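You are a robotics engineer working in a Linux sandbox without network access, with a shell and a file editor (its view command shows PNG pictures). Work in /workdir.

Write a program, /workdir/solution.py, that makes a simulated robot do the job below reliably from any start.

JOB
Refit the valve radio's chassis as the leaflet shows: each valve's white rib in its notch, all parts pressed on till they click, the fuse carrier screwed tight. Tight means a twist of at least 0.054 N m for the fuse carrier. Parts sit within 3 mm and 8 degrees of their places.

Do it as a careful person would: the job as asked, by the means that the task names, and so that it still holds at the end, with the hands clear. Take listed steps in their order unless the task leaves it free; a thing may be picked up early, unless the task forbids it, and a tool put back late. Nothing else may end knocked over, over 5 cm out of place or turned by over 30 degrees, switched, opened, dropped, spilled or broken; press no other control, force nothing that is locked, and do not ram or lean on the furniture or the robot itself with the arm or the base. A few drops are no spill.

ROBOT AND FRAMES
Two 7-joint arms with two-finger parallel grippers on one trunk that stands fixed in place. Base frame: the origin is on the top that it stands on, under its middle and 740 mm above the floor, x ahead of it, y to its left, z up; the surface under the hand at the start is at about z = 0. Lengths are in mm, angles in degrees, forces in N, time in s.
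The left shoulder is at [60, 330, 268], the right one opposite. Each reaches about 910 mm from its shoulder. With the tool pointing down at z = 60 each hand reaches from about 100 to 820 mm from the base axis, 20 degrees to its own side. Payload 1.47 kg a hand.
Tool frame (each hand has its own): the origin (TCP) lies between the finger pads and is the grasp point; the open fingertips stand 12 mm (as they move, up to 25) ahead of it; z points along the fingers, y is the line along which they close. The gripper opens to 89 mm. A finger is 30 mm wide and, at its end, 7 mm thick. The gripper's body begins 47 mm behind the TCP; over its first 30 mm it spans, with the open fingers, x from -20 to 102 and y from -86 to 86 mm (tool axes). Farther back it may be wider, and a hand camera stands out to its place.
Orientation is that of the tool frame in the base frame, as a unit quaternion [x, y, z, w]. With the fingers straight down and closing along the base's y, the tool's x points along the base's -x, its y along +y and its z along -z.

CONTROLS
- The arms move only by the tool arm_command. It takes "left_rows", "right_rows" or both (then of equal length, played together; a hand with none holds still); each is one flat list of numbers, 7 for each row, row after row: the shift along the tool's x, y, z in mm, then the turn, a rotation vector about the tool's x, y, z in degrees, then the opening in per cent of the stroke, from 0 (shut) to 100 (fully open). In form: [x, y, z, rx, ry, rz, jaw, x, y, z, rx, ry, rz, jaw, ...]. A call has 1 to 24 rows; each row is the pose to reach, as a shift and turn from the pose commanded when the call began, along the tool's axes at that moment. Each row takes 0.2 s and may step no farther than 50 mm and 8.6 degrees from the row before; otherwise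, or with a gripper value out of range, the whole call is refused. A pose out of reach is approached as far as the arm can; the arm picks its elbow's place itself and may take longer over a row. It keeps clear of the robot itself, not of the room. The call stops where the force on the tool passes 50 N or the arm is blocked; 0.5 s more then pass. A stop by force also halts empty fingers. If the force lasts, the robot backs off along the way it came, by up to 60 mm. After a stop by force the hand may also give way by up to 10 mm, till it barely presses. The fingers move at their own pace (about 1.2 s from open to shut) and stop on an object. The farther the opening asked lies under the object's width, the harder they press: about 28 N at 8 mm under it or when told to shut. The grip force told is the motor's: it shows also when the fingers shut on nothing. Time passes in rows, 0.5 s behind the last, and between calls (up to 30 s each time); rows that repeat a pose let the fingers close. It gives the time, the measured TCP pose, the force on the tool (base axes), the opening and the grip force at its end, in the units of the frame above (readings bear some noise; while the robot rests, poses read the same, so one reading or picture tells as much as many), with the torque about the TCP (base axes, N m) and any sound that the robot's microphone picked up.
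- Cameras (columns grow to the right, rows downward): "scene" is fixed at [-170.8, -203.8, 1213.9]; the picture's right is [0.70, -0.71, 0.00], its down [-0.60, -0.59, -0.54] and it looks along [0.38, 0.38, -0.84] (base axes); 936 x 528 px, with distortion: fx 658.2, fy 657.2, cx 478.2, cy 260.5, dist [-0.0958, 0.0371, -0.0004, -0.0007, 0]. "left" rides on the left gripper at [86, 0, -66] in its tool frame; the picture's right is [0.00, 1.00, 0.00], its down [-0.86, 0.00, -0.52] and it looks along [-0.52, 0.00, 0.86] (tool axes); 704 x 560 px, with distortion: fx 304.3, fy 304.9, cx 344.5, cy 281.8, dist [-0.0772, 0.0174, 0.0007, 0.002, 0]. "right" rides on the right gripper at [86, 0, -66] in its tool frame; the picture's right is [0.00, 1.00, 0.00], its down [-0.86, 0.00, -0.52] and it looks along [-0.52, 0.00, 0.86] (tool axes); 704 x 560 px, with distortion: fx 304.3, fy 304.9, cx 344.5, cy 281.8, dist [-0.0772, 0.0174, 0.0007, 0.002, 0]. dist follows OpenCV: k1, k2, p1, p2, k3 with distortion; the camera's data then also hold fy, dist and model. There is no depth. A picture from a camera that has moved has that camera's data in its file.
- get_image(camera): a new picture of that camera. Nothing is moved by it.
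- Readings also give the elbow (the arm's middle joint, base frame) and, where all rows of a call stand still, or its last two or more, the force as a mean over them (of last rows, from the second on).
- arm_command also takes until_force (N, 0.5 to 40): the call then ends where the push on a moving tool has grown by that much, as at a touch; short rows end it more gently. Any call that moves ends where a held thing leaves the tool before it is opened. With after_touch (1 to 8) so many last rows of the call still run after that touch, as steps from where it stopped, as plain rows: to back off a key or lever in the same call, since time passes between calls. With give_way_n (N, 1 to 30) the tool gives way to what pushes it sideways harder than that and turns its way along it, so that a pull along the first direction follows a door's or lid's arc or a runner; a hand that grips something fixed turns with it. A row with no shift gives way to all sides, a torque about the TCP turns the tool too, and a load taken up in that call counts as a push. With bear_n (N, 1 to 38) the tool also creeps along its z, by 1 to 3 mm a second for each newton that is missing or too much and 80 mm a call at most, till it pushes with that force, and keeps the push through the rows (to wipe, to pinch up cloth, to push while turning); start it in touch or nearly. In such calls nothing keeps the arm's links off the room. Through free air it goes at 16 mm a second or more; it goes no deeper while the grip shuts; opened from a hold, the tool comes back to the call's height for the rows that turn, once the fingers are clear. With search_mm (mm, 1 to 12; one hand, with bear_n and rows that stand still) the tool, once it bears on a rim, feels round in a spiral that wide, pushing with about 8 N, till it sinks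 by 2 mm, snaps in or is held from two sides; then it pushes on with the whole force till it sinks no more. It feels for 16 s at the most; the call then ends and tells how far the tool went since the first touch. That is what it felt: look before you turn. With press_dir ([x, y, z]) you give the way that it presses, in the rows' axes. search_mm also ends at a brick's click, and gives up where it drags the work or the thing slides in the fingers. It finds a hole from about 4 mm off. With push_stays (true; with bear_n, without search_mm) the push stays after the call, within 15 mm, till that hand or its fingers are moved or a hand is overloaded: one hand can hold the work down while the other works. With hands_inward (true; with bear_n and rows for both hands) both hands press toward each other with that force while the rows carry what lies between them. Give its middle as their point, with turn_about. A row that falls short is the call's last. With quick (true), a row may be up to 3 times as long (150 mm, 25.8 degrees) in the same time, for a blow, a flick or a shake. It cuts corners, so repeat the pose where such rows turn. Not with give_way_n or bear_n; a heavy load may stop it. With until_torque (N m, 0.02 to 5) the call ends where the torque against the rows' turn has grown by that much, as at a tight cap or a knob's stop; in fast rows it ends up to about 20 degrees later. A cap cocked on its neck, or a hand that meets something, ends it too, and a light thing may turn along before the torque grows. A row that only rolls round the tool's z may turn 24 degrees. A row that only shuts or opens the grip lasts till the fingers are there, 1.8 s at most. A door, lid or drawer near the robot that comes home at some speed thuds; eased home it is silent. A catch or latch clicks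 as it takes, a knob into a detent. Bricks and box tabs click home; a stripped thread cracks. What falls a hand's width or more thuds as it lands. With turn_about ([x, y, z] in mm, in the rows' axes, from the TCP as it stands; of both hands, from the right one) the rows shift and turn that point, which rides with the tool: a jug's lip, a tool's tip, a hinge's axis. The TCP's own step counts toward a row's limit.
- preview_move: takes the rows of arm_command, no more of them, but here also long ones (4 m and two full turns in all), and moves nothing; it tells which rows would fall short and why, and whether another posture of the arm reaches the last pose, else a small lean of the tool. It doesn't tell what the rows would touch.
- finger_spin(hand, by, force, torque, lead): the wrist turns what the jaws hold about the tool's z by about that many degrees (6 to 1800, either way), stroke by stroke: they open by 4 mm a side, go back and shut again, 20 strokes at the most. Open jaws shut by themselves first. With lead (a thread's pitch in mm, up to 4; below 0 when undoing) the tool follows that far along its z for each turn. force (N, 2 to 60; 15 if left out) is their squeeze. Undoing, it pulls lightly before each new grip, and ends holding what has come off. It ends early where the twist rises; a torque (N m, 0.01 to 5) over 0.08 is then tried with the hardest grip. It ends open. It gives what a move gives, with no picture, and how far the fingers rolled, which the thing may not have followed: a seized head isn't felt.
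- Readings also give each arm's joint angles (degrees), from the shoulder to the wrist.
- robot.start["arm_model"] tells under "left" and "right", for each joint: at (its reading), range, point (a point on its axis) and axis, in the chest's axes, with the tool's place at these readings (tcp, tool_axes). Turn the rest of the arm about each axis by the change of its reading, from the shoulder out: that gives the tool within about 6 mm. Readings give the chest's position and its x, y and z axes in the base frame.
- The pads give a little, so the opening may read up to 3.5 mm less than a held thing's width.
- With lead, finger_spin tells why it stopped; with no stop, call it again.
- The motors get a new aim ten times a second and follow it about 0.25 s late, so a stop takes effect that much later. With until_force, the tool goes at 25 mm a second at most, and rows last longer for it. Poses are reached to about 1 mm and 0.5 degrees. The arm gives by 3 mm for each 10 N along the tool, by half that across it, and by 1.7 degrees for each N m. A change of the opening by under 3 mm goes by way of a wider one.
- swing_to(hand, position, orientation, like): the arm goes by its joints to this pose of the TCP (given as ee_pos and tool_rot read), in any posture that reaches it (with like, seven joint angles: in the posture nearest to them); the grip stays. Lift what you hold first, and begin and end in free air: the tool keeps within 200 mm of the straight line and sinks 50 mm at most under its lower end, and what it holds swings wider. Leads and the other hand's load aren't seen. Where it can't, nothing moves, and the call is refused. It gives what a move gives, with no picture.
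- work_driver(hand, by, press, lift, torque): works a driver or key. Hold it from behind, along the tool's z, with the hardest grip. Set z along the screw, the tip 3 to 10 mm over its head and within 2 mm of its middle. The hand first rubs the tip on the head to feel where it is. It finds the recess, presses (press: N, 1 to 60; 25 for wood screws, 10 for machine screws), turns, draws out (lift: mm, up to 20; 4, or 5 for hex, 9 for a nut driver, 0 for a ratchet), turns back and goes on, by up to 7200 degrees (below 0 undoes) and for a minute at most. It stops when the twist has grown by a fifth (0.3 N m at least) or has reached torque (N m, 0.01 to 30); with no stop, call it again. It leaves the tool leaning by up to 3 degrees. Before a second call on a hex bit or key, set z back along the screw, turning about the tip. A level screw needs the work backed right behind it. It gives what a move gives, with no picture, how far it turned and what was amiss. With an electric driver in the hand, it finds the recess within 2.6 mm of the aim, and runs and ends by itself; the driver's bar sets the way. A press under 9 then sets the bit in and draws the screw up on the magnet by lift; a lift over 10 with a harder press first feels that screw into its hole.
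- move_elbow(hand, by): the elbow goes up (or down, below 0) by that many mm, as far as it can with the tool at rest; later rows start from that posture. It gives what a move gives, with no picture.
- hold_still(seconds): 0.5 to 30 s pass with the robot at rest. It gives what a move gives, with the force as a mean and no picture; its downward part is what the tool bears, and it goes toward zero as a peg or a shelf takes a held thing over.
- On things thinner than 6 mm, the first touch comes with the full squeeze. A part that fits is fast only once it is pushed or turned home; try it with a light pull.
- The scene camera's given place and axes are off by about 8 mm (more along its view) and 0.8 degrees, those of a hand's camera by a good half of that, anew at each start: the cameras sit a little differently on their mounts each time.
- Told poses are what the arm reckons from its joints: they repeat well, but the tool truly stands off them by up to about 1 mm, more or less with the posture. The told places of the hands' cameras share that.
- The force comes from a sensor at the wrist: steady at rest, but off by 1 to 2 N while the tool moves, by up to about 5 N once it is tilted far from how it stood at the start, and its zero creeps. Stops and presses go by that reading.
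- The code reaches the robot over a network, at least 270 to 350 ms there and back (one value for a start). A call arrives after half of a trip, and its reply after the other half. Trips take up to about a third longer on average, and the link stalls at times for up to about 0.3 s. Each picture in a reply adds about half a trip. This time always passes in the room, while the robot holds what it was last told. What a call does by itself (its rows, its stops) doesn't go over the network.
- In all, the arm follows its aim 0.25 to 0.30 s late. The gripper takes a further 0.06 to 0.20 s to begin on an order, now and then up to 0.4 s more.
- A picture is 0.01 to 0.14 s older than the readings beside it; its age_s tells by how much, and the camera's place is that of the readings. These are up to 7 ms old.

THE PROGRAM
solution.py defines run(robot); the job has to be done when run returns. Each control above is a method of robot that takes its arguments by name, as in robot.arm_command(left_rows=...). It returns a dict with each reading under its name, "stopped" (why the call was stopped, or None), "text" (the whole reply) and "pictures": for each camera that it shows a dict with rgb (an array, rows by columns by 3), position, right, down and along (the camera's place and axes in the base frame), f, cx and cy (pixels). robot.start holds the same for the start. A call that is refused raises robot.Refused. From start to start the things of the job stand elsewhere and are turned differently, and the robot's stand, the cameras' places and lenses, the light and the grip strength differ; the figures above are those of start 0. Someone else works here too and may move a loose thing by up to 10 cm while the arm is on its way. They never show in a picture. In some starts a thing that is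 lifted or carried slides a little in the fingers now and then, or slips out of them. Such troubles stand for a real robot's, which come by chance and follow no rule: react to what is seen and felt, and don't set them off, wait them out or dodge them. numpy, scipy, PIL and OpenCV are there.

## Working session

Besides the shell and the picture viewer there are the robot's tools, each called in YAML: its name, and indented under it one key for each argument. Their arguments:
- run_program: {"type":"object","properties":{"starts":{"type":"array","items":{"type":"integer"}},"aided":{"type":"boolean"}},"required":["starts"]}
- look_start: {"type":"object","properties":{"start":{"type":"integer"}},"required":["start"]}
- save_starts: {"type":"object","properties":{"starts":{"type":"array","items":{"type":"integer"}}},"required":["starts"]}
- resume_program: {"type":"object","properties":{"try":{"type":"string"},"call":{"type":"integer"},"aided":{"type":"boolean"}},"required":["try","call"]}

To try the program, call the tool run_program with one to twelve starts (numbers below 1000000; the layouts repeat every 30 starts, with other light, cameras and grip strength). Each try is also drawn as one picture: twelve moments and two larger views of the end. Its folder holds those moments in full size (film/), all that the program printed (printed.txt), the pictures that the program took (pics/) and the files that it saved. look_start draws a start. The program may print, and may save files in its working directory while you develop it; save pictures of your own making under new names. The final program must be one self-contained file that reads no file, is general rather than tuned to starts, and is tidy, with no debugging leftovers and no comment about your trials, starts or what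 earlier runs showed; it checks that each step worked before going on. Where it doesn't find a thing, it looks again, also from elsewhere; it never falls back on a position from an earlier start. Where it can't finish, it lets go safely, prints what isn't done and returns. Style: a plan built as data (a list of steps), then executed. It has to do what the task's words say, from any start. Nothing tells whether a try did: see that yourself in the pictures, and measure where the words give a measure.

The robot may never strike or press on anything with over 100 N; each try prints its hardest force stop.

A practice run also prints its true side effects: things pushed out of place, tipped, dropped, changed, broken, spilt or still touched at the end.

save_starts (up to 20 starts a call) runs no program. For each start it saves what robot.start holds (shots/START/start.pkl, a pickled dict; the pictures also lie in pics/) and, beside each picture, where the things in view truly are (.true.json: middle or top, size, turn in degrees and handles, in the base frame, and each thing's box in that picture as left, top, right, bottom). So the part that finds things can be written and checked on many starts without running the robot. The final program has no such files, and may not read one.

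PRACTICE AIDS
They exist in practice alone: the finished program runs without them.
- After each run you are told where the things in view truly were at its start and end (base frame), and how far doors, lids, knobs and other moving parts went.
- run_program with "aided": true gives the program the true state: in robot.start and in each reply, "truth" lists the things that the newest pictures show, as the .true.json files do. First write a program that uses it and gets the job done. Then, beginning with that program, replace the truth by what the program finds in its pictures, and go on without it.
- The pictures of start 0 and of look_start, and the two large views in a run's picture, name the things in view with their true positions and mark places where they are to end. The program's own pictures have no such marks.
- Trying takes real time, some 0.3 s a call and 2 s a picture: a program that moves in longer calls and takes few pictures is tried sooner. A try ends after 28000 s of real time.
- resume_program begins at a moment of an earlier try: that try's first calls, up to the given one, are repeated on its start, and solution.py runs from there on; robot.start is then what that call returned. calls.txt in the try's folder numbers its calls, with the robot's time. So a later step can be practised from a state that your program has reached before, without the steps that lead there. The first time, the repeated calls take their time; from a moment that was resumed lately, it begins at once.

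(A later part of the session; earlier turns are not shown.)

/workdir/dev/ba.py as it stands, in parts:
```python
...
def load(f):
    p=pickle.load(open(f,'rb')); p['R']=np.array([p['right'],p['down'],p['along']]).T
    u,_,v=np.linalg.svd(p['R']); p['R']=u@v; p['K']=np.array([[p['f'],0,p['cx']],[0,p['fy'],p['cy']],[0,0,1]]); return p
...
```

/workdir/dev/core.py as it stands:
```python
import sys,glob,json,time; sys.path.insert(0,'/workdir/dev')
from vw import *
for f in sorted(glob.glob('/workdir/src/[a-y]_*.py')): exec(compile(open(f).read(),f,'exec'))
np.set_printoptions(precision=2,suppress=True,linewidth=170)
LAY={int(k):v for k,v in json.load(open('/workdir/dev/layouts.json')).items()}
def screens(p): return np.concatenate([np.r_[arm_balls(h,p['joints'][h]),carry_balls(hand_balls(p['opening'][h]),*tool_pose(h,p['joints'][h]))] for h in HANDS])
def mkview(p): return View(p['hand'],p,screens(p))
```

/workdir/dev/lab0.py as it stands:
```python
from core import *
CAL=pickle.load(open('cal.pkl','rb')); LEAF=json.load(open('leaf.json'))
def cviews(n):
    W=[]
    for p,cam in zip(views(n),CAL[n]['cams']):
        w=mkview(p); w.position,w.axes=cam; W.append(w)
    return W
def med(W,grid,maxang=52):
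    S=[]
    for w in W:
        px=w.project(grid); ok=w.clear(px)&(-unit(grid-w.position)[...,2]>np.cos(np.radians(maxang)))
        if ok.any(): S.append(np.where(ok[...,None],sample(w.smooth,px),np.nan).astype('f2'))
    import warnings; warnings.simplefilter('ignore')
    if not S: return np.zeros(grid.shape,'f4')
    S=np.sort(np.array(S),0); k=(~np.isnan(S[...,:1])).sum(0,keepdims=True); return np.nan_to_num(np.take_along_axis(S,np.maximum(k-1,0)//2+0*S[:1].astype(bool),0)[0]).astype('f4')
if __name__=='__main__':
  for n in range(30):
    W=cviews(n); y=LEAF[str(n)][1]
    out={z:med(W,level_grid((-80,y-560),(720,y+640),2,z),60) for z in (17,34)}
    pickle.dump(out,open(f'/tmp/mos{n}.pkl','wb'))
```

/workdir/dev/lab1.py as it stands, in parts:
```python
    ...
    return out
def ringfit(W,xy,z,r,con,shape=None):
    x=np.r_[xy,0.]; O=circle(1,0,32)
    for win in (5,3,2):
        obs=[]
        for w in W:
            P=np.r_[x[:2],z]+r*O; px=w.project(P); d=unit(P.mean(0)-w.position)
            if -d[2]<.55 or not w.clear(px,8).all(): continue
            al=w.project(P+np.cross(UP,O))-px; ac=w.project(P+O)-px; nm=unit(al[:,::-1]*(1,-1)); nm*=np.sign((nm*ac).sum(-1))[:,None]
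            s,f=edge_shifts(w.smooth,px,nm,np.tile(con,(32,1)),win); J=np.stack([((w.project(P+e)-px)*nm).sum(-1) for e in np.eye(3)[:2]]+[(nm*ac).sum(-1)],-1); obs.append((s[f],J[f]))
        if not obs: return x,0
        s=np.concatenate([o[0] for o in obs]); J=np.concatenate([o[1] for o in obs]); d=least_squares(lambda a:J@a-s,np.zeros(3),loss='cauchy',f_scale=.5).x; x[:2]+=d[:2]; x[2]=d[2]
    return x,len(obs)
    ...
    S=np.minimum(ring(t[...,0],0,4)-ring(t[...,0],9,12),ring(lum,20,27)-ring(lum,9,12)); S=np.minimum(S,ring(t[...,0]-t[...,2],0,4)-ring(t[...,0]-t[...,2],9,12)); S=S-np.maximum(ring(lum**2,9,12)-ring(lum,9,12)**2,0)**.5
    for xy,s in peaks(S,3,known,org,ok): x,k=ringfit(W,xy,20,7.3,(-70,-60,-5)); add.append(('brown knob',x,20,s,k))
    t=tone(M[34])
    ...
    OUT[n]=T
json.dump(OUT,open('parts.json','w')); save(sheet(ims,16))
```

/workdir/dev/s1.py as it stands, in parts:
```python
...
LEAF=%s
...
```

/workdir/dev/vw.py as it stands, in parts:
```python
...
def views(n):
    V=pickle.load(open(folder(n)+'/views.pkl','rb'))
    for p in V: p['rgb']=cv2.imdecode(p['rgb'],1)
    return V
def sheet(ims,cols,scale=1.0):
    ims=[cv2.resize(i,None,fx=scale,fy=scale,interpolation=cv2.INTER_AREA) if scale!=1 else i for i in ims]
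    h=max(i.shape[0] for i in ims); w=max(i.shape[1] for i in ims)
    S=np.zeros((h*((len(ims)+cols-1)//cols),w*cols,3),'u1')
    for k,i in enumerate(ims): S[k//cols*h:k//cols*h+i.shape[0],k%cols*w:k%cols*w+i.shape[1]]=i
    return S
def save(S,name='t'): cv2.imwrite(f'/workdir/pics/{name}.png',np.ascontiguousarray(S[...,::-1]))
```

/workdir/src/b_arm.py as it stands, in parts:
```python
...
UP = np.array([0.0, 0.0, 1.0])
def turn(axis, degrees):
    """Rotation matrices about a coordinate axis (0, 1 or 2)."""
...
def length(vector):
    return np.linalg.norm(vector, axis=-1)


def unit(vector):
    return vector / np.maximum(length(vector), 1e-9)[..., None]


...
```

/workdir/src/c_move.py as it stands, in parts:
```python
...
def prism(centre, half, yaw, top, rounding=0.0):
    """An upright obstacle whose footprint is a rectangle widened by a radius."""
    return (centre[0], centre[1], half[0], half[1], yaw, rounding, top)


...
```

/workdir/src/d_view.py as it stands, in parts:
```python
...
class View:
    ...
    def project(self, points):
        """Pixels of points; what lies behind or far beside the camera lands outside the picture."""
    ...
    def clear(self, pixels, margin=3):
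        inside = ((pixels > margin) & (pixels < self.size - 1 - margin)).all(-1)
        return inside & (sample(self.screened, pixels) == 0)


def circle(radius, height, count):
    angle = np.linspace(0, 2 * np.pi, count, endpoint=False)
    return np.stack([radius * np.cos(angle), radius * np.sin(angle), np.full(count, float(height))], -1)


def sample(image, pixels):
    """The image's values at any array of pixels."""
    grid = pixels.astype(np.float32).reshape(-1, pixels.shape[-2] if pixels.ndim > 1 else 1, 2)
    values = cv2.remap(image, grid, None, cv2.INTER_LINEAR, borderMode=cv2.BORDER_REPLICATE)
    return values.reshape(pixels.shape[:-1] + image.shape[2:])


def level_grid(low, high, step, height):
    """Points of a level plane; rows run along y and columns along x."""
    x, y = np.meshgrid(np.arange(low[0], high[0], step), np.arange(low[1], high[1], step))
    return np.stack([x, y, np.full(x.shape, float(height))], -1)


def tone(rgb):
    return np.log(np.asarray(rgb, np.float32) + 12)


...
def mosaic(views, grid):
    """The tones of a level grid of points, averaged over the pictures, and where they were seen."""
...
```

View /workdir/pics/t.png

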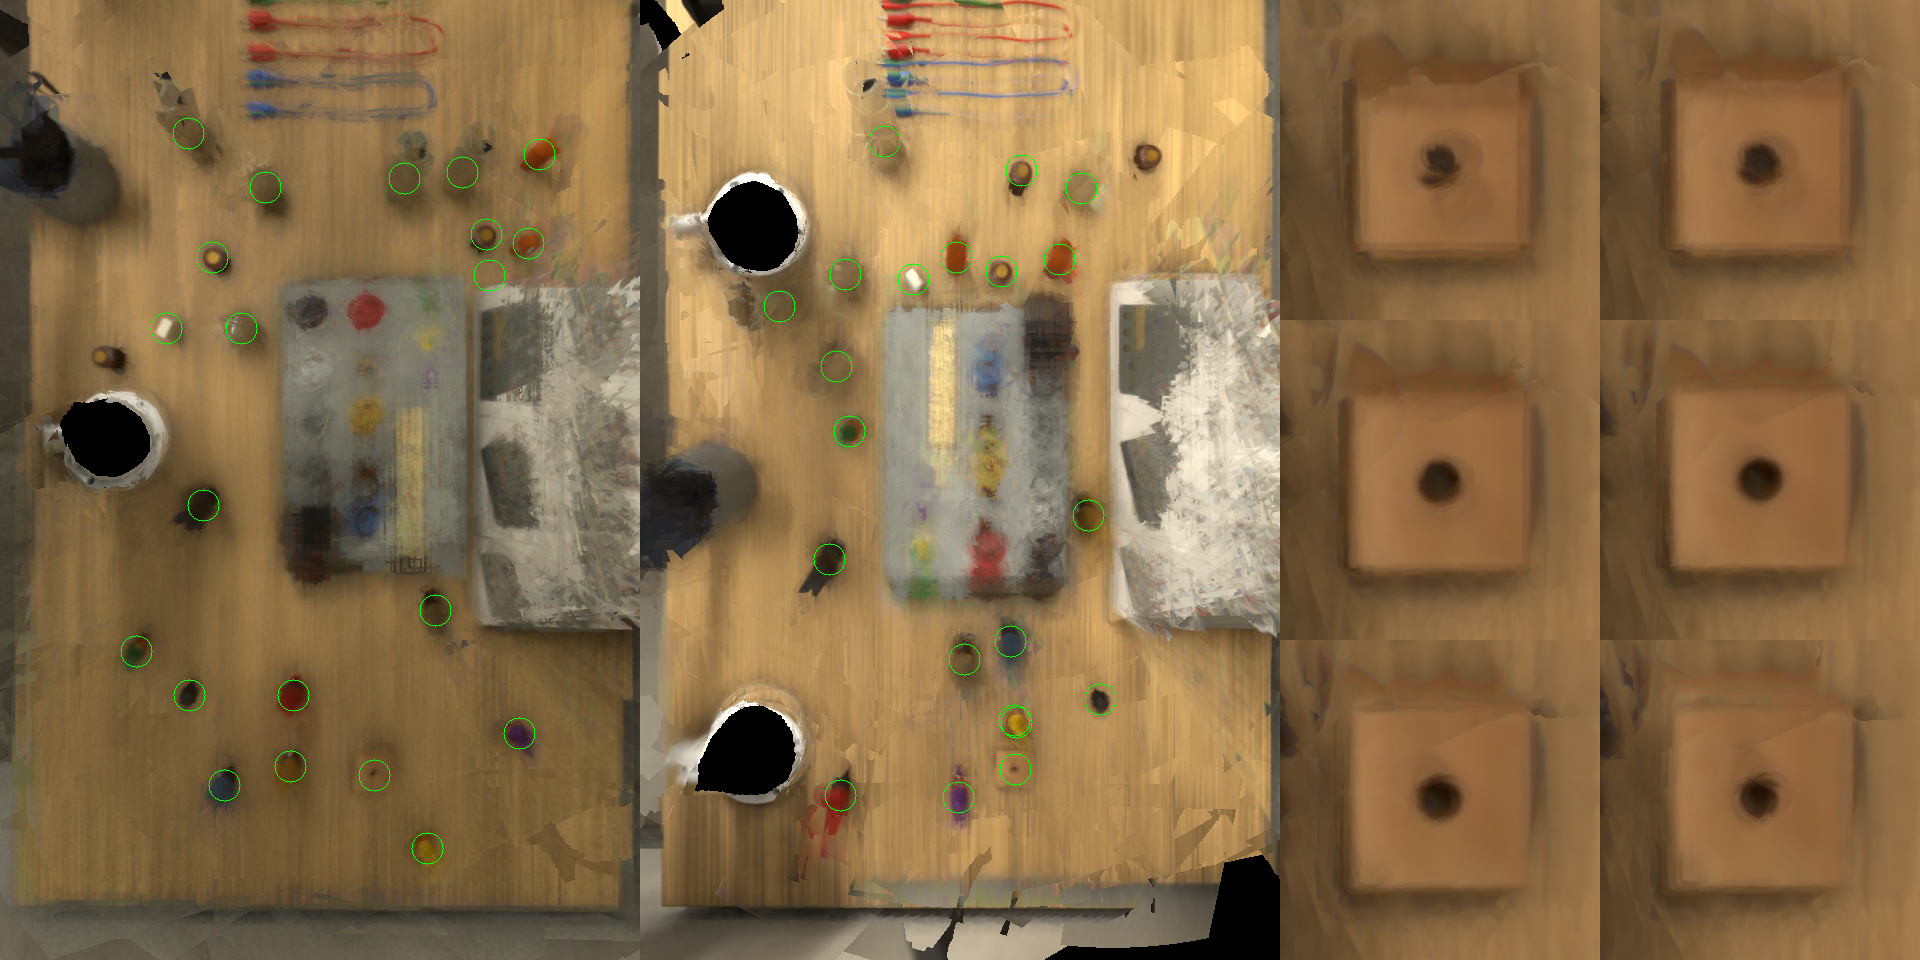

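```bash
cd /workdir/dev; cat > t6.py <<'E'
from lab0 import *
src=open('lab1.py').read(); exec(src[src.index('def ringfit'):src.index('OUT={}')])
P=json.load(open('parts.json'))
for n,xy in ((19,(48.75,226.3)),(22,(557.5,-415.6))):
    x,k=ringfit(cviews(n),xy,20,7.3,(-70,-60,-5)); print(x,k)
    [t for t in P[str(n)] if t['name']=='brown knob'][2]['centre']=[x[0],x[1],10]
json.dump(P,open('parts.json','w'))
ims=[]
for n in (3,5,13,20):
    W=cviews(n); c=np.array([-20,0,70.]); sc=[]
    for w in W:
        px=w.project(np.array([c,c+[0,0,120],c+[60,0,-70]])); sc.append(-length(c-w.position)*w.clear(px,10).all() or -1e4)
    for i in np.argsort(sc)[::-1][:4]:
        w=W[i]; d=c-w.position; side=unit(np.cross(d,UP)); up=np.cross(side,unit(d)); a,b=np.meshgrid(np.arange(-140,140,.6),np.arange(140,-140,-.6))
        im=cv2.remap(w.rgb,w.project(c+a[...,None]*side+b[...,None]*up).astype('f4'),None,cv2.INTER_CUBIC); im=(255*(im/190).clip(0,1)**.6).astype('u1')
        def pp(X):
            r=X-w.position; q=w.position+r*((d@unit(d))/(r@unit(d)))[:,None]-c; return np.c_[(q@side+140)/.6,(140-q@up)/.6].astype('i4')
        for r,z,x in ((55,0,0),(55,20,0),(35,60,0),(20,100,-70),(20,200,-70)): cv2.polylines(im,[pp(circle(r,z,40)+[x,0,0])],True,(0,255,0))
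        ims.append(im)
save(sheet(ims,4))
E
python3 t6.py
```

```text
[ 45.09 225.47  -0.39] 9
[ 559.8  -417.65   -0.39] 5
```

View /workdir/pics/t.png

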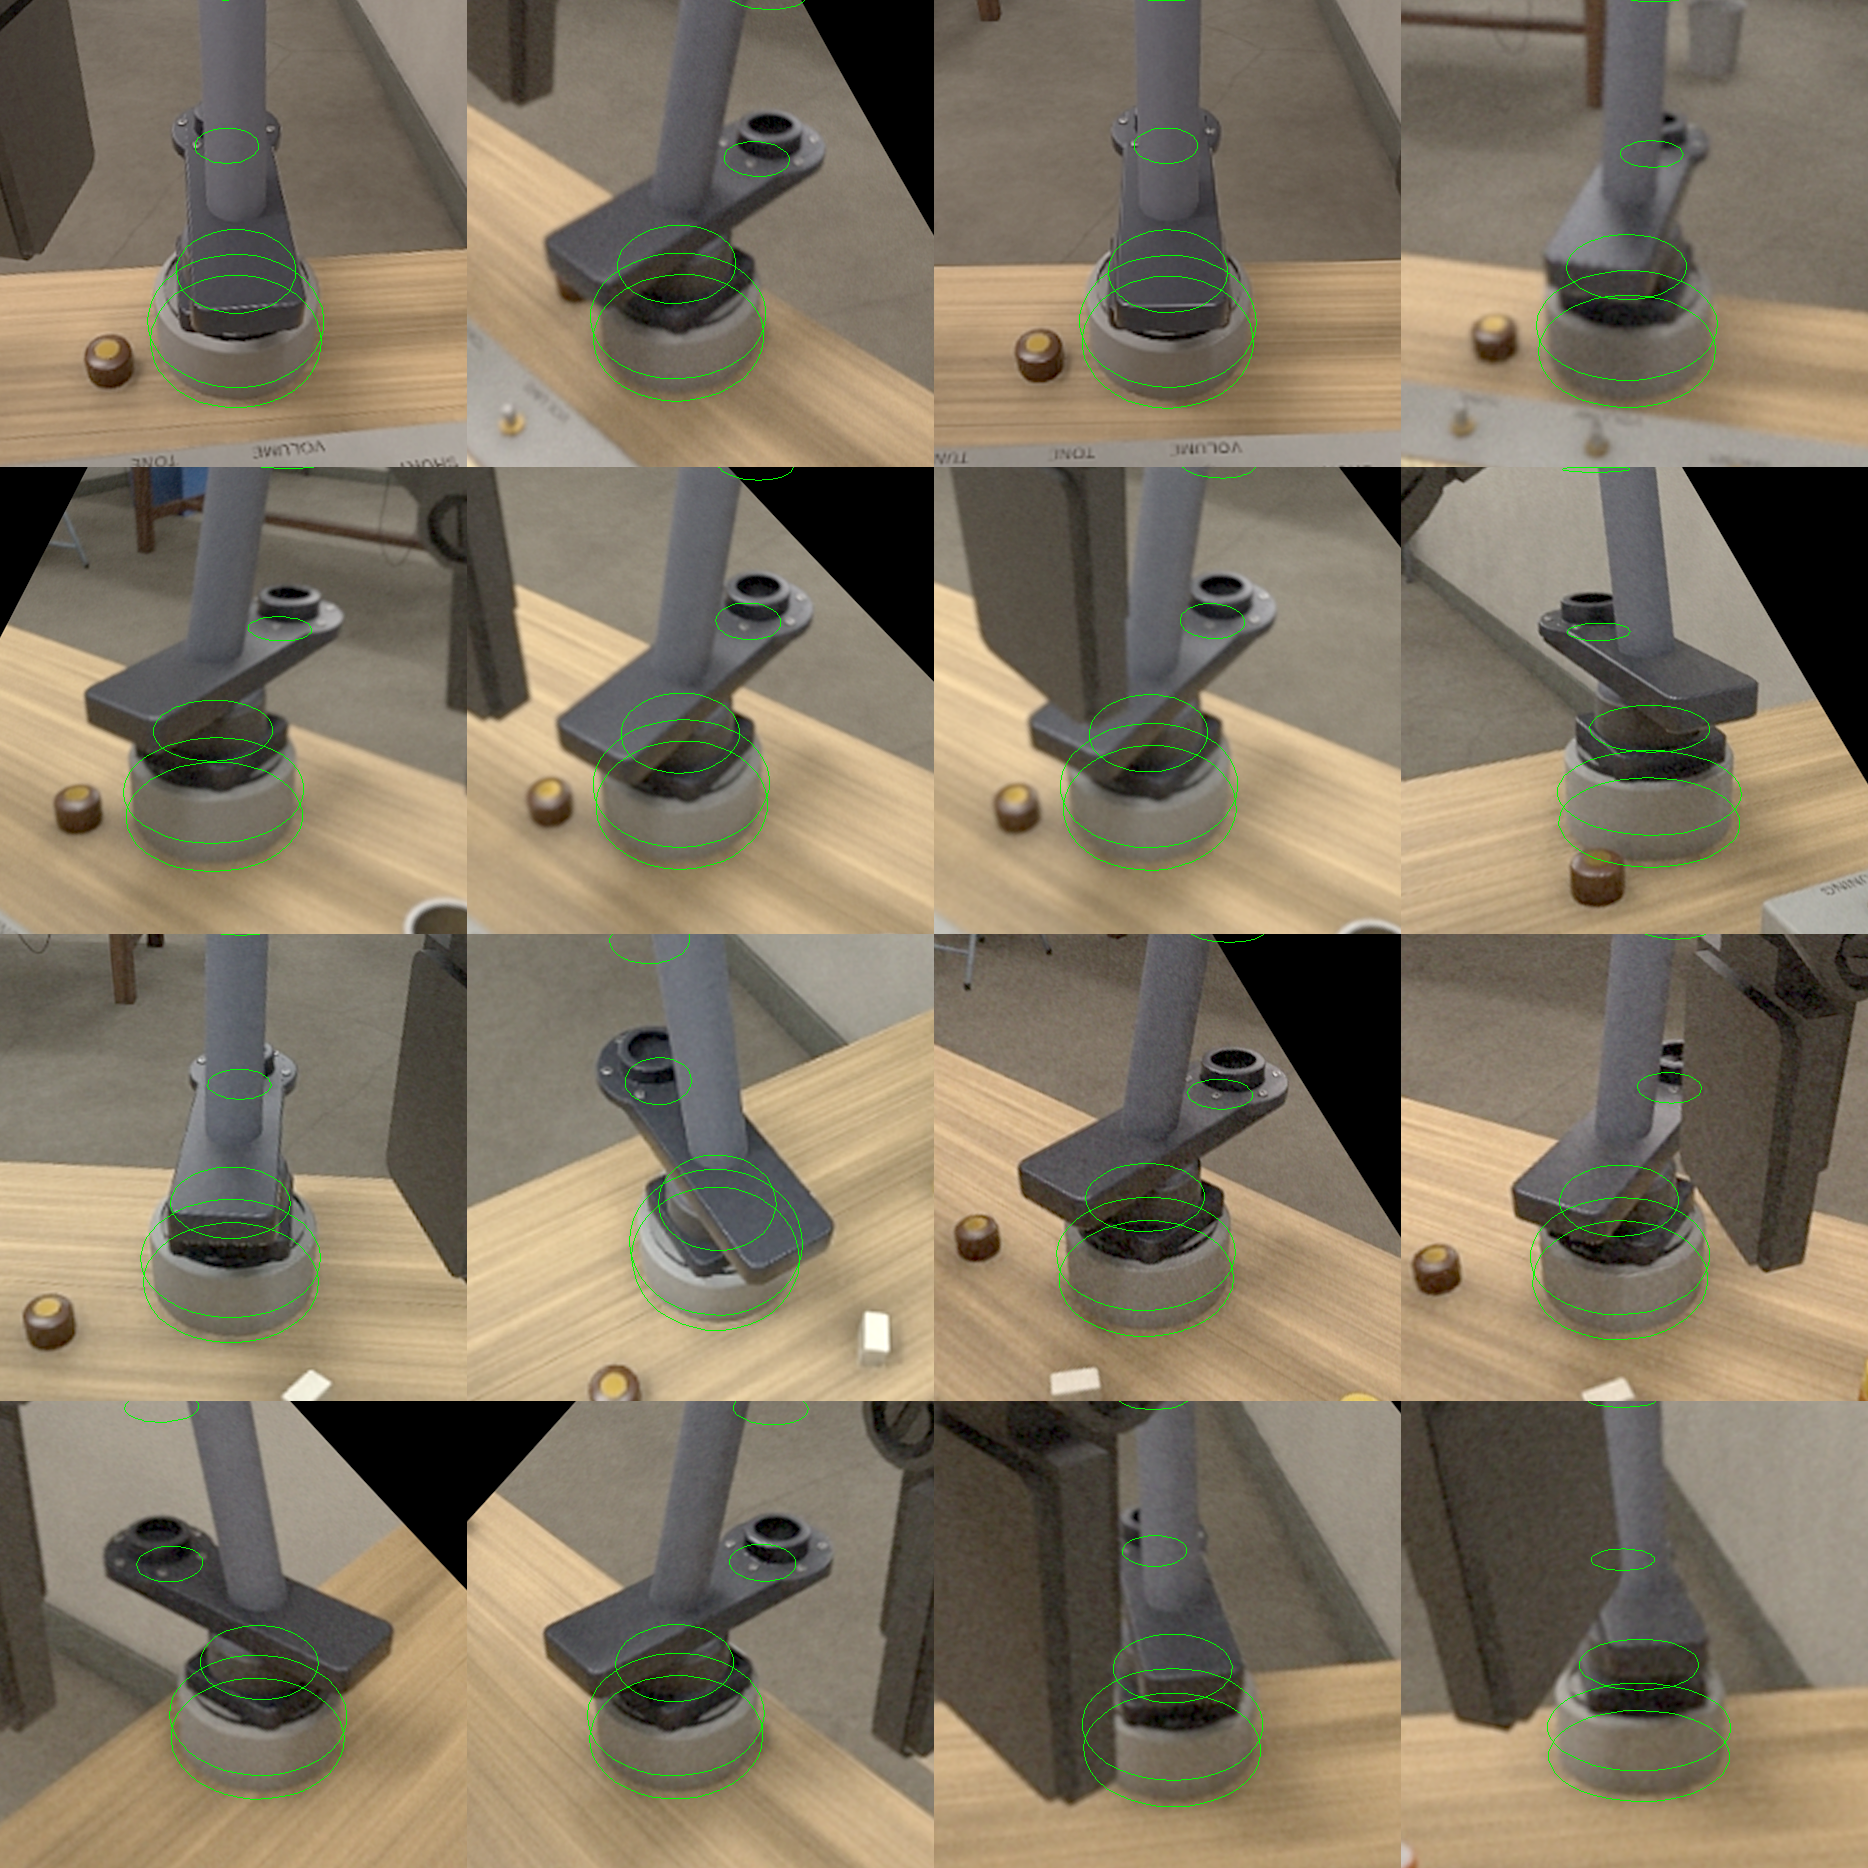

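```bash
cd /workdir/dev; cat > t6.py <<'E'
from lab0 import *
ims=[]
for n in (3,13):
    W=cviews(n); c=np.array([0,0,130.]); sc=[]
    for w in W:
        px=w.project(np.array([c,c+[0,0,60],c+[60,0,-130]])); sc.append(-length(c-w.position)*w.clear(px,10).all() or -1e4)
    for i in np.argsort(sc)[::-1][:4]:
        w=W[i]; d=c-w.position; side=unit(np.cross(d,UP)); up=np.cross(side,unit(d)); a,b=np.meshgrid(np.arange(-120,120,.6),np.arange(200,-150,-.6))
        im=cv2.remap(w.rgb,w.project(c+a[...,None]*side+b[...,None]*up).astype('f4'),None,cv2.INTER_CUBIC); im=(255*(im/190).clip(0,1)**.6).astype('u1')
        def pp(X):
            r=X-w.position; q=w.position+r*((d@unit(d))/(r@unit(d)))[:,None]-c; return np.c_[(q@side+120)/.6,(200-q@up)/.6].astype('i4')
        for r,z,x in ((50,0,0),(50,48,0),(17,105,0),(17,200,0),(17,280,0)): cv2.polylines(im,[pp(circle(r,z,40)+[x,0,0])],True,(0,255,0))
        cv2.polylines(im,[pp(np.array([[70,30,105],[70,-30,105],[-110,-30,105],[-110,30,105.]]))],True,(255,0,0))
        ims.append(im)
save(sheet(ims,4))
E
python3 t6.py
```

```text
(no output)
```

View /workdir/pics/t.png

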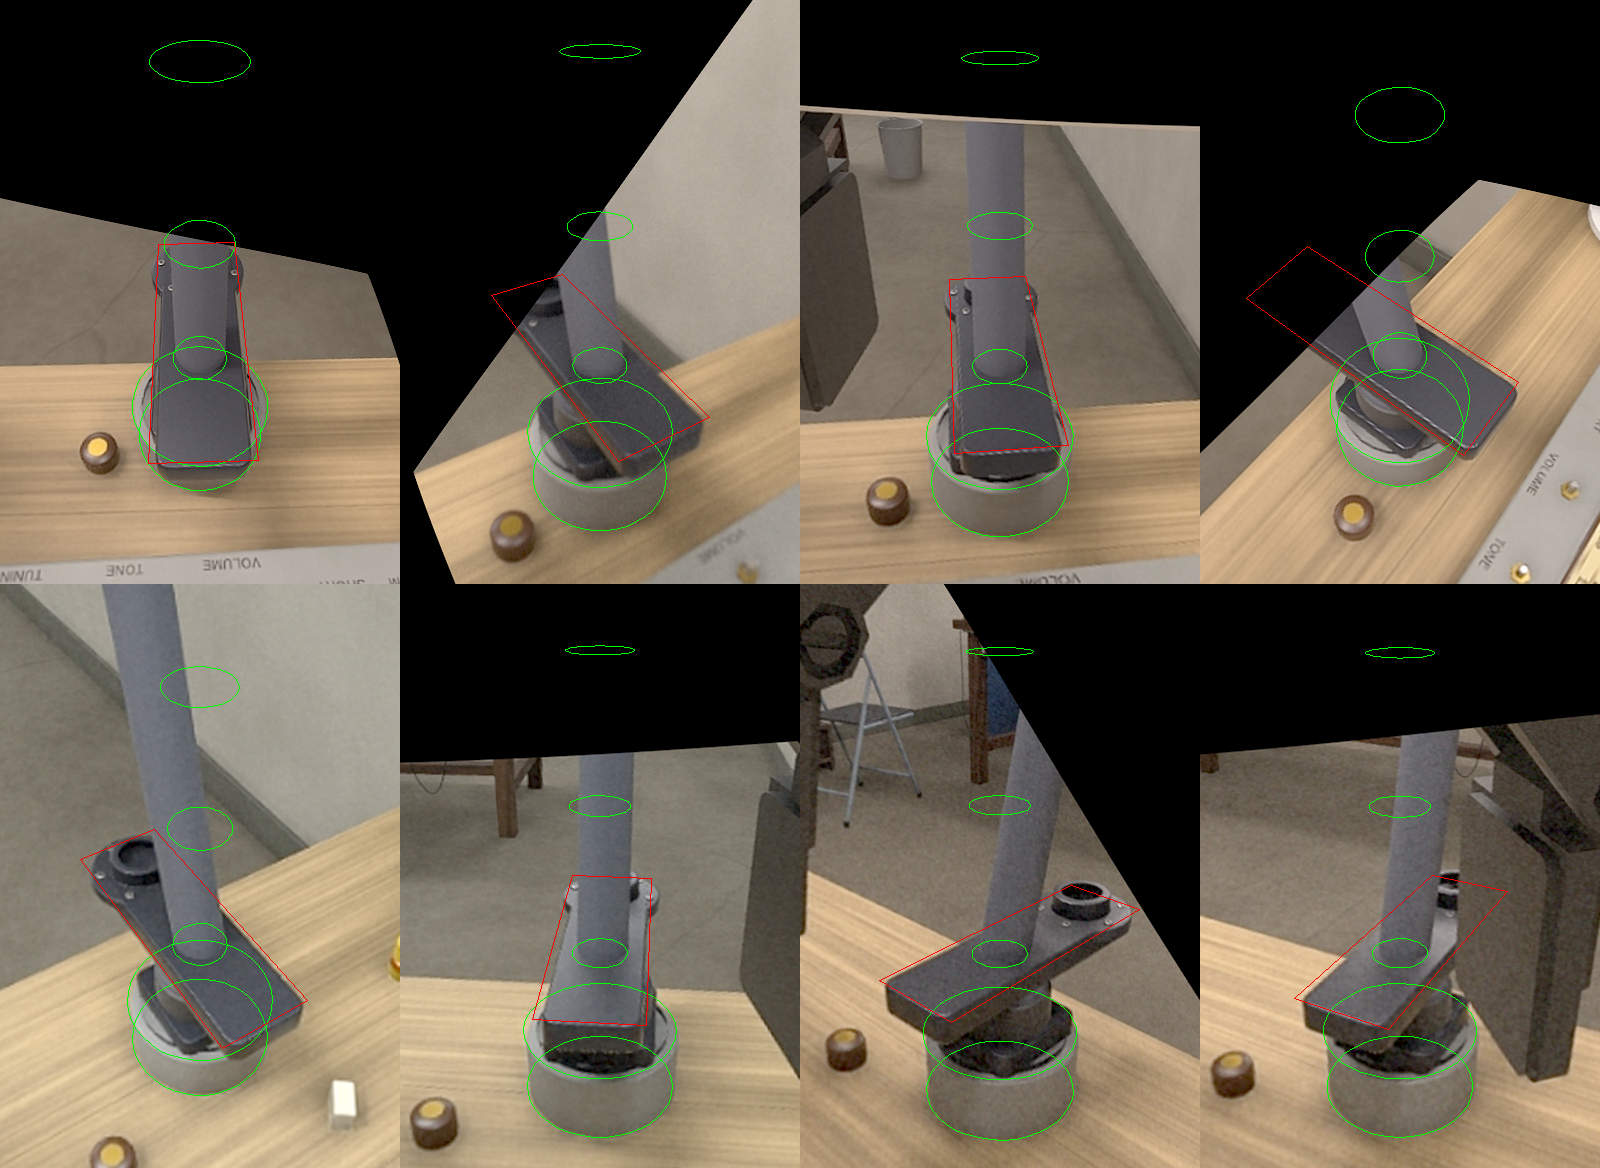

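```bash
cd /workdir; cat > src/e_room.py <<'E'

# ---------------------------------------------------------------- the room

MAST = [prism((0, 0), (0, 0), 0, 62, 50), prism((-19, 0), (91, 30), 0, 106),
        prism((-25, 0), (20, 0), 0, 300, 18), prism((-90, 0), (50, 0), 0, 1000, 20)]
LEAFLET_HALF, LEAFLET_RISE = 210.0, np.array([152.0, 0, 267])


def find_leaflet(views, near):
    """Score, middle of the foot and yaw of the leaning leaflet, by its white margin."""
    rise, reach = unit(LEAFLET_RISE), length(LEAFLET_RISE)
    border = [(across, up, 0, sign) for across in np.linspace(-195, 195, 14) for up, sign in ((0, -1), (reach, 1))]
    border += [(sign * LEAFLET_HALF, up, sign, 0) for up in np.linspace(15, reach - 15, 10) for sign in (-1, 1)]
    border, frame = np.array(border), np.array([(0, 1, 0), rise])
    best = np.array([500.0, near, 0])
    for spans, step, band in (((130, 220, 12), (10, 10, 3), 9), ((12, 12, 3), (3, 3, 1), 4), ((3, 3, 1), (1, 1, 0.5), 3)):
        tries = best + np.array(list(itertools.product(*(np.arange(-a, a + 0.1, b) for a, b in zip(spans, step)))))
        total, count = np.zeros((2, len(tries), len(border)), np.float32)
        for view in views:
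            white = cv2.GaussianBlur(tone(view.smooth.min(-1)), (0, 0), band / 5)
            inner, outer = (view.project(((border[:, :2] + side * border[:, 2:]) @ frame @ turn(2, -tries[:, 2])
                                          + (tries * (1, 1, 0))[:, None]).astype(np.float32)) for side in (-band, band))
            seen = view.clear(inner) & view.clear(outer)
            total += seen * (sample(white, inner) - sample(white, outer)).clip(-0.3, 0.5)
            count += seen
        scores = (total / (count + 0.3)).mean(-1)
        best = tries[scores.argmax()]
    return (scores.max(), *best)


def table_edge(views, axis, span, start):
    """How far the wood is seen to reach along x or y from a start, and whether it ends there."""
    low, high = np.zeros(2), np.zeros(2)
    low[axis], high[axis], (low[1 - axis], high[1 - axis]) = start, start + 700, span
    tones, seen = mosaic(views, level_grid(low, high, 4, 0))
    warmth = np.moveaxis(np.where(seen, tones[..., 0] - tones[..., 2], np.nan), 1 - axis, 0)
    known = np.cumprod(np.isfinite(warmth).sum(1) >= 10).sum()
    if known < 12:
        return start, False
    warmth = np.nanpercentile(warmth[:known], 60, axis=1)
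    bare = np.convolve(warmth < np.median(warmth[:10]) - 0.2, np.ones(3), "valid") == 3
    return start + 4.0 * (bare.argmax() if bare.any() else known), bool(bare.any())
E
cd dev; cat > t7.py <<'E'
from lab0 import *
ims=[]; ROOM={}
for n in range(30):
    W=cviews(n); V=views(n); lf=LEAF[str(n)]; S=[w for w,p in zip(W,V) if p['tag']=='survey']; st=CAL[n]['state']
    t0=time.time(); r=find_leaflet(S[1:4]+S[5:6],st[13]); t1=time.time()
    e=table_edge(W,1,(50,480),r[2]+300); b=table_edge(W,0,(r[2]+250,r[2]+500),r[1]); b2=table_edge(W,0,(r[2]-600,r[2]-250),r[1]); ROOM[n]=dict(leaf=r[1:],edge=e[0],back=b[0])
    s=pickle.load(open(f'../shots/{n}/start.pkl','rb'))
    print(n,np.array(r),np.array(r[1:])-lf,'ch',(st[12:14]-r[1:3]).round(),'edge',round(e[0]-r[2]),e[1],'back',round(b[0]-r[1]),b[1],round(b2[0]-r[1]),b2[1],round(t1-t0,1),'L',np.round(s['left_ee_pos']),'R',np.round(s['right_ee_pos']),round(e[0]))
    im=(med(W,level_grid((-1000,e[0]-150),(-200,e[0]+250),4,-740),70)*1.6).clip(0,255).astype('u1'); cv2.line(im,(0,37),(40,37),(0,255,0)); cv2.line(im,(0,50),(40,50),(255,0,0)); ims.append(im)
json.dump(ROOM,open('room.json','w')); save(sheet(ims,6,1.6))
E
python3 t7.py
```

```text
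0 [  0.27 519.   347.74  -0.5 ] [ 1.9   9.94 -0.2 ] ch [-185.   22.] edge 584 True back 216 True 212 True 0.8 L [ 69. 730. 267.] R [462.  25. 279.] 932
1 [  0.32 518.    97.93   0.  ] [5.3  3.23 0.3 ] ch [-178.    1.] edge 580 True back 212 True 212 True 0.6 L [390.  41. 312.] R [ 360. -292.  364.] 678
2 [  0.22 510.   250.26  -1.  ] [15.5  -2.64 -0.4 ] ch [-171. -100.] edge 484 True back 216 True 220 True 0.8 L [393. 244. 353.] R [386. -67. 353.] 734
3 [  0.33 510.    72.28  -1.5 ] [ 1.2  -0.42  0.6 ] ch [-301.  -49.] edge 560 True back 216 True 220 True 0.7 L [318.  35. 368.] R [ 555. -357.  272.] 632
4 [  0.26 467.   198.51   0.  ] [ 9.7  -0.89 -1.1 ] ch [-163.  -23.] edge 584 True back 212 True 216 True 0.7 L [370. 279. 304.] R [379. -98. 296.] 783
5 [  0.33 452.   124.3   -0.5 ] [ 6.  -2.2  0.8] ch [-188.   19.] edge 604 True back 228 True 228 True 0.7 L [422. 191. 307.] R [ 430. -172.  297.] 728
6 [  0.19 473.    88.26  -1.  ] [9.4  5.06 1.2 ] ch [-134.  -39.] edge 544 True back 256 True 256 True 0.8 L [389.  43. 320.] R [ 336. -202.  351.] 632
7 [  0.27 453.    85.83   0.  ] [ 7.3  -1.37 -0.4 ] ch [-162.   13.] edge 596 True back 232 True 228 True 0.7 L [426. 180. 264.] R [ 433. -165.  291.] 682
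8 [  0.29 519.   100.01   0.  ] [6.   1.41 0.  ] ch [-179.    0.] edge 580 True back 212 True 212 True 0.8 L [377. 109. 347.] R [ 413. -210.  285.] 680
9 [  0.35 492.    64.33   3.  ] [10.3   5.03 -2.1 ] ch [-227.    4.] edge 568 True back 228 True 240 True 0.8 L [372. 125. 349.] R [ 417. -300.  280.] 632
10 [  0.29 467.   199.24   0.  ] [ 1.6  -3.16  0.3 ] ch [-166.   53.] edge 584 True back 216 True 212 True 0.7 L [ 66. 624. 301.] R [390.  35. 354.] 783
11 [  0.25 520.    47.59  -0.5 ] [15.6  -1.11  0.1 ] ch [-228.   -3.] edge 584 True back 216 True 208 True 0.8 L [389.  43. 278.] R [ 349. -304.  338.] 632
12 [  0.29 517.   249.28   0.  ] [4.   3.48 0.2 ] ch [-187.   20.] edge 584 True back 216 True 216 True 0.9 L [200. 705. 314.] R [463.   4. 266.] 833
13 [  0.26 468.    99.41   0.  ] [ 1.2  -3.59  0.1 ] ch [-178.    1.] edge 584 True back 216 True 212 True 0.7 L [463. -10. 282.] R [ 448. -420.  335.] 683
14 [  0.23 512.   475.87  -3.  ] [5.4  3.27 0.1 ] ch [-143.  -17.] edge 556 True back 220 True 220 True 0.7 L [ 69. 730. 348.] R [462.  25. 267.] 1032
15 [  0.23 504.    76.73  -0.5 ] [ 7.2   0.13 -0.5 ] ch [-145.  -58.] edge 556 True back 228 True 228 True 0.7 L [384.  78. 305.] R [ 419. -332.  260.] 633
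16 [  0.27 508.    40.26   0.  ] [10.1  -1.14  0.6 ] ch [-296.    1.] edge 592 True back 220 True 220 True 0.6 L [386.  67. 360.] R [ 405. -224.  285.] 632
17 [  0.21 517.   148.04   0.  ] [-2.   -1.76  0.3 ] ch [-258. -109.] edge 584 True back 216 True 212 True 0.7 L [368. 134. 349.] R [ 421. -191.  289.] 732
18 [  0.3  468.   299.34   0.  ] [ 3.2  -0.46 -0.1 ] ch [-188.    0.] edge 584 True back 212 True 212 True 0.7 L [388. 510. 351.] R [390.  35. 325.] 883
19 [  0.18 518.   348.61   0.5 ] [ 7.7   8.51 -0.1 ] ch [-132.  -40.] edge 584 True back 212 True 216 True 0.7 L [ 68. 730. 358.] R [389.  38. 308.] 933
20 [  0.19 519.   -50.57   0.  ] [10.5  -0.27 -0.1 ] ch [-179.    0.] edge 584 True back 212 True 212 True 0.7 L [463.   8. 309.] R [ 335. -320.  359.] 533
21 [  0.25 496.   178.4   -1.  ] [6.4 1.7 0.2] ch [-144.  -30.] edge 552 True back 236 True 236 True 0.7 L [442. 135. 259.] R [ 407. -219.  323.] 730
22 [  0.26 519.   -48.37   0.5 ] [10.2   3.53  0.  ] ch [-180.   -2.] edge 580 True back 212 True 212 True 0.7 L [462.  29. 351.] R [ 411. -454.  342.] 532
23 [  0.23 517.   249.     0.  ] [5.3 6.9 0.2] ch [-178.    0.] edge 580 True back 216 True 216 True 0.6 L [402. 352. 266.] R [318. -41. 366.] 829
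24 [  0.3  518.    47.74  -0.5 ] [ 3.1  -1.86 -0.3 ] ch [-178.    6.] edge 584 True back 216 True 212 True 0.7 L [430. 171. 279.] R [ 353. -170.  324.] 632
25 [  0.28 518.   250.18  -0.5 ] [ 7.1  -2.32 -0.6 ] ch [-177.    0.] edge 584 True back 212 True 212 True 0.7 L [375. 487. 299.] R [463.   5. 331.] 834
26 [  0.24 499.   453.34   0.  ] [ 4.6   2.74 -0.6 ] ch [-136.   10.] edge 580 True back 228 True 232 True 0.7 L [ 68. 731. 315.] R [389.  53. 320.] 1033
27 [  0.23 482.    50.72  -2.5 ] [ 2.4   1.12 -0.4 ] ch [-142.   -1.] edge 580 True back 244 True 248 True 0.7 L [386.  65. 290.] R [ 432. -370.  292.] 631
28 [  0.26 516.   -20.07   0.  ] [ 7.4  -4.37  0.3 ] ch [-169.  -33.] edge 548 True back 216 True 216 True 0.7 L [457. -73. 236.] R [ 421. -483.  283.] 528
29 [  0.19 513.   -18.75   1.  ] [6.8  3.15 1.1 ] ch [-160.   24.] edge 600 True back 216 True 220 True 0.6 L [320.  26. 367.] R [ 346. -307.  349.] 581
```

View /workdir/pics/t.png

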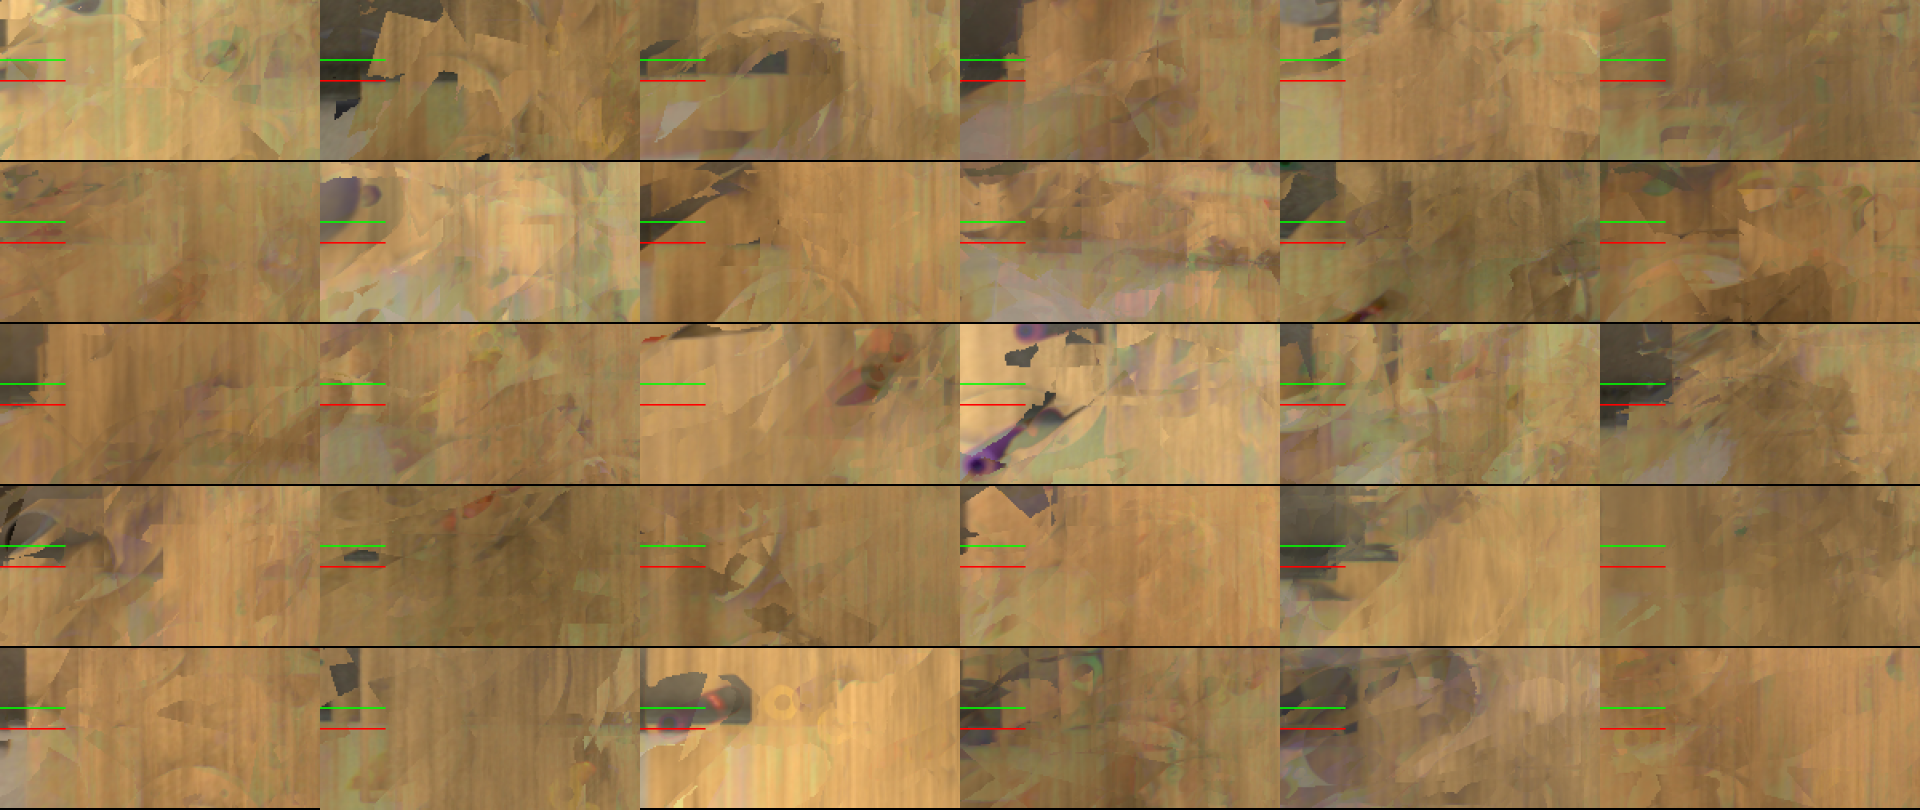

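```bash
cd /workdir/dev; cat > t8.py <<'E'
from lab0 import *
ROOM=json.load(open('room.json')); ims=[]
for n in range(30):
    W=cviews(n); e=ROOM[str(n)]['edge']; G=level_grid((-1900,e-100),(-500,e+200),2,-740)[:,::5]; best=(0,None)
    for w in W:
        px=w.project(G); cross=w.position+(G-w.position)*(w.position[2]/(w.position[2]+740)); ok=w.clear(px)&(cross[...,0]<-70); sc=ok.all(0).sum()*(1+(w.position[1]>e-500))
        if sc>best[0]: best=(sc,np.where(ok[...,None],sample(w.smooth,px),0),w.position)
    if best[1] is None: continue
    im=cv2.resize((255*(best[1]/170).clip(0,1)**.6).astype('u1'),(300,300))
    for k in range(0,150,25): cv2.line(im,(0,100+k),(14 if k%50 else 30,100+k),(0,255,0))
    cv2.putText(im,f'{n} e{e:.0f} cy{best[2][1]-e:.0f}',(2,14),0,.55,(255,255,0)); ims.append(im)
save(sheet(ims,6))
E
python3 t8.py
```

```text
(no output)
```

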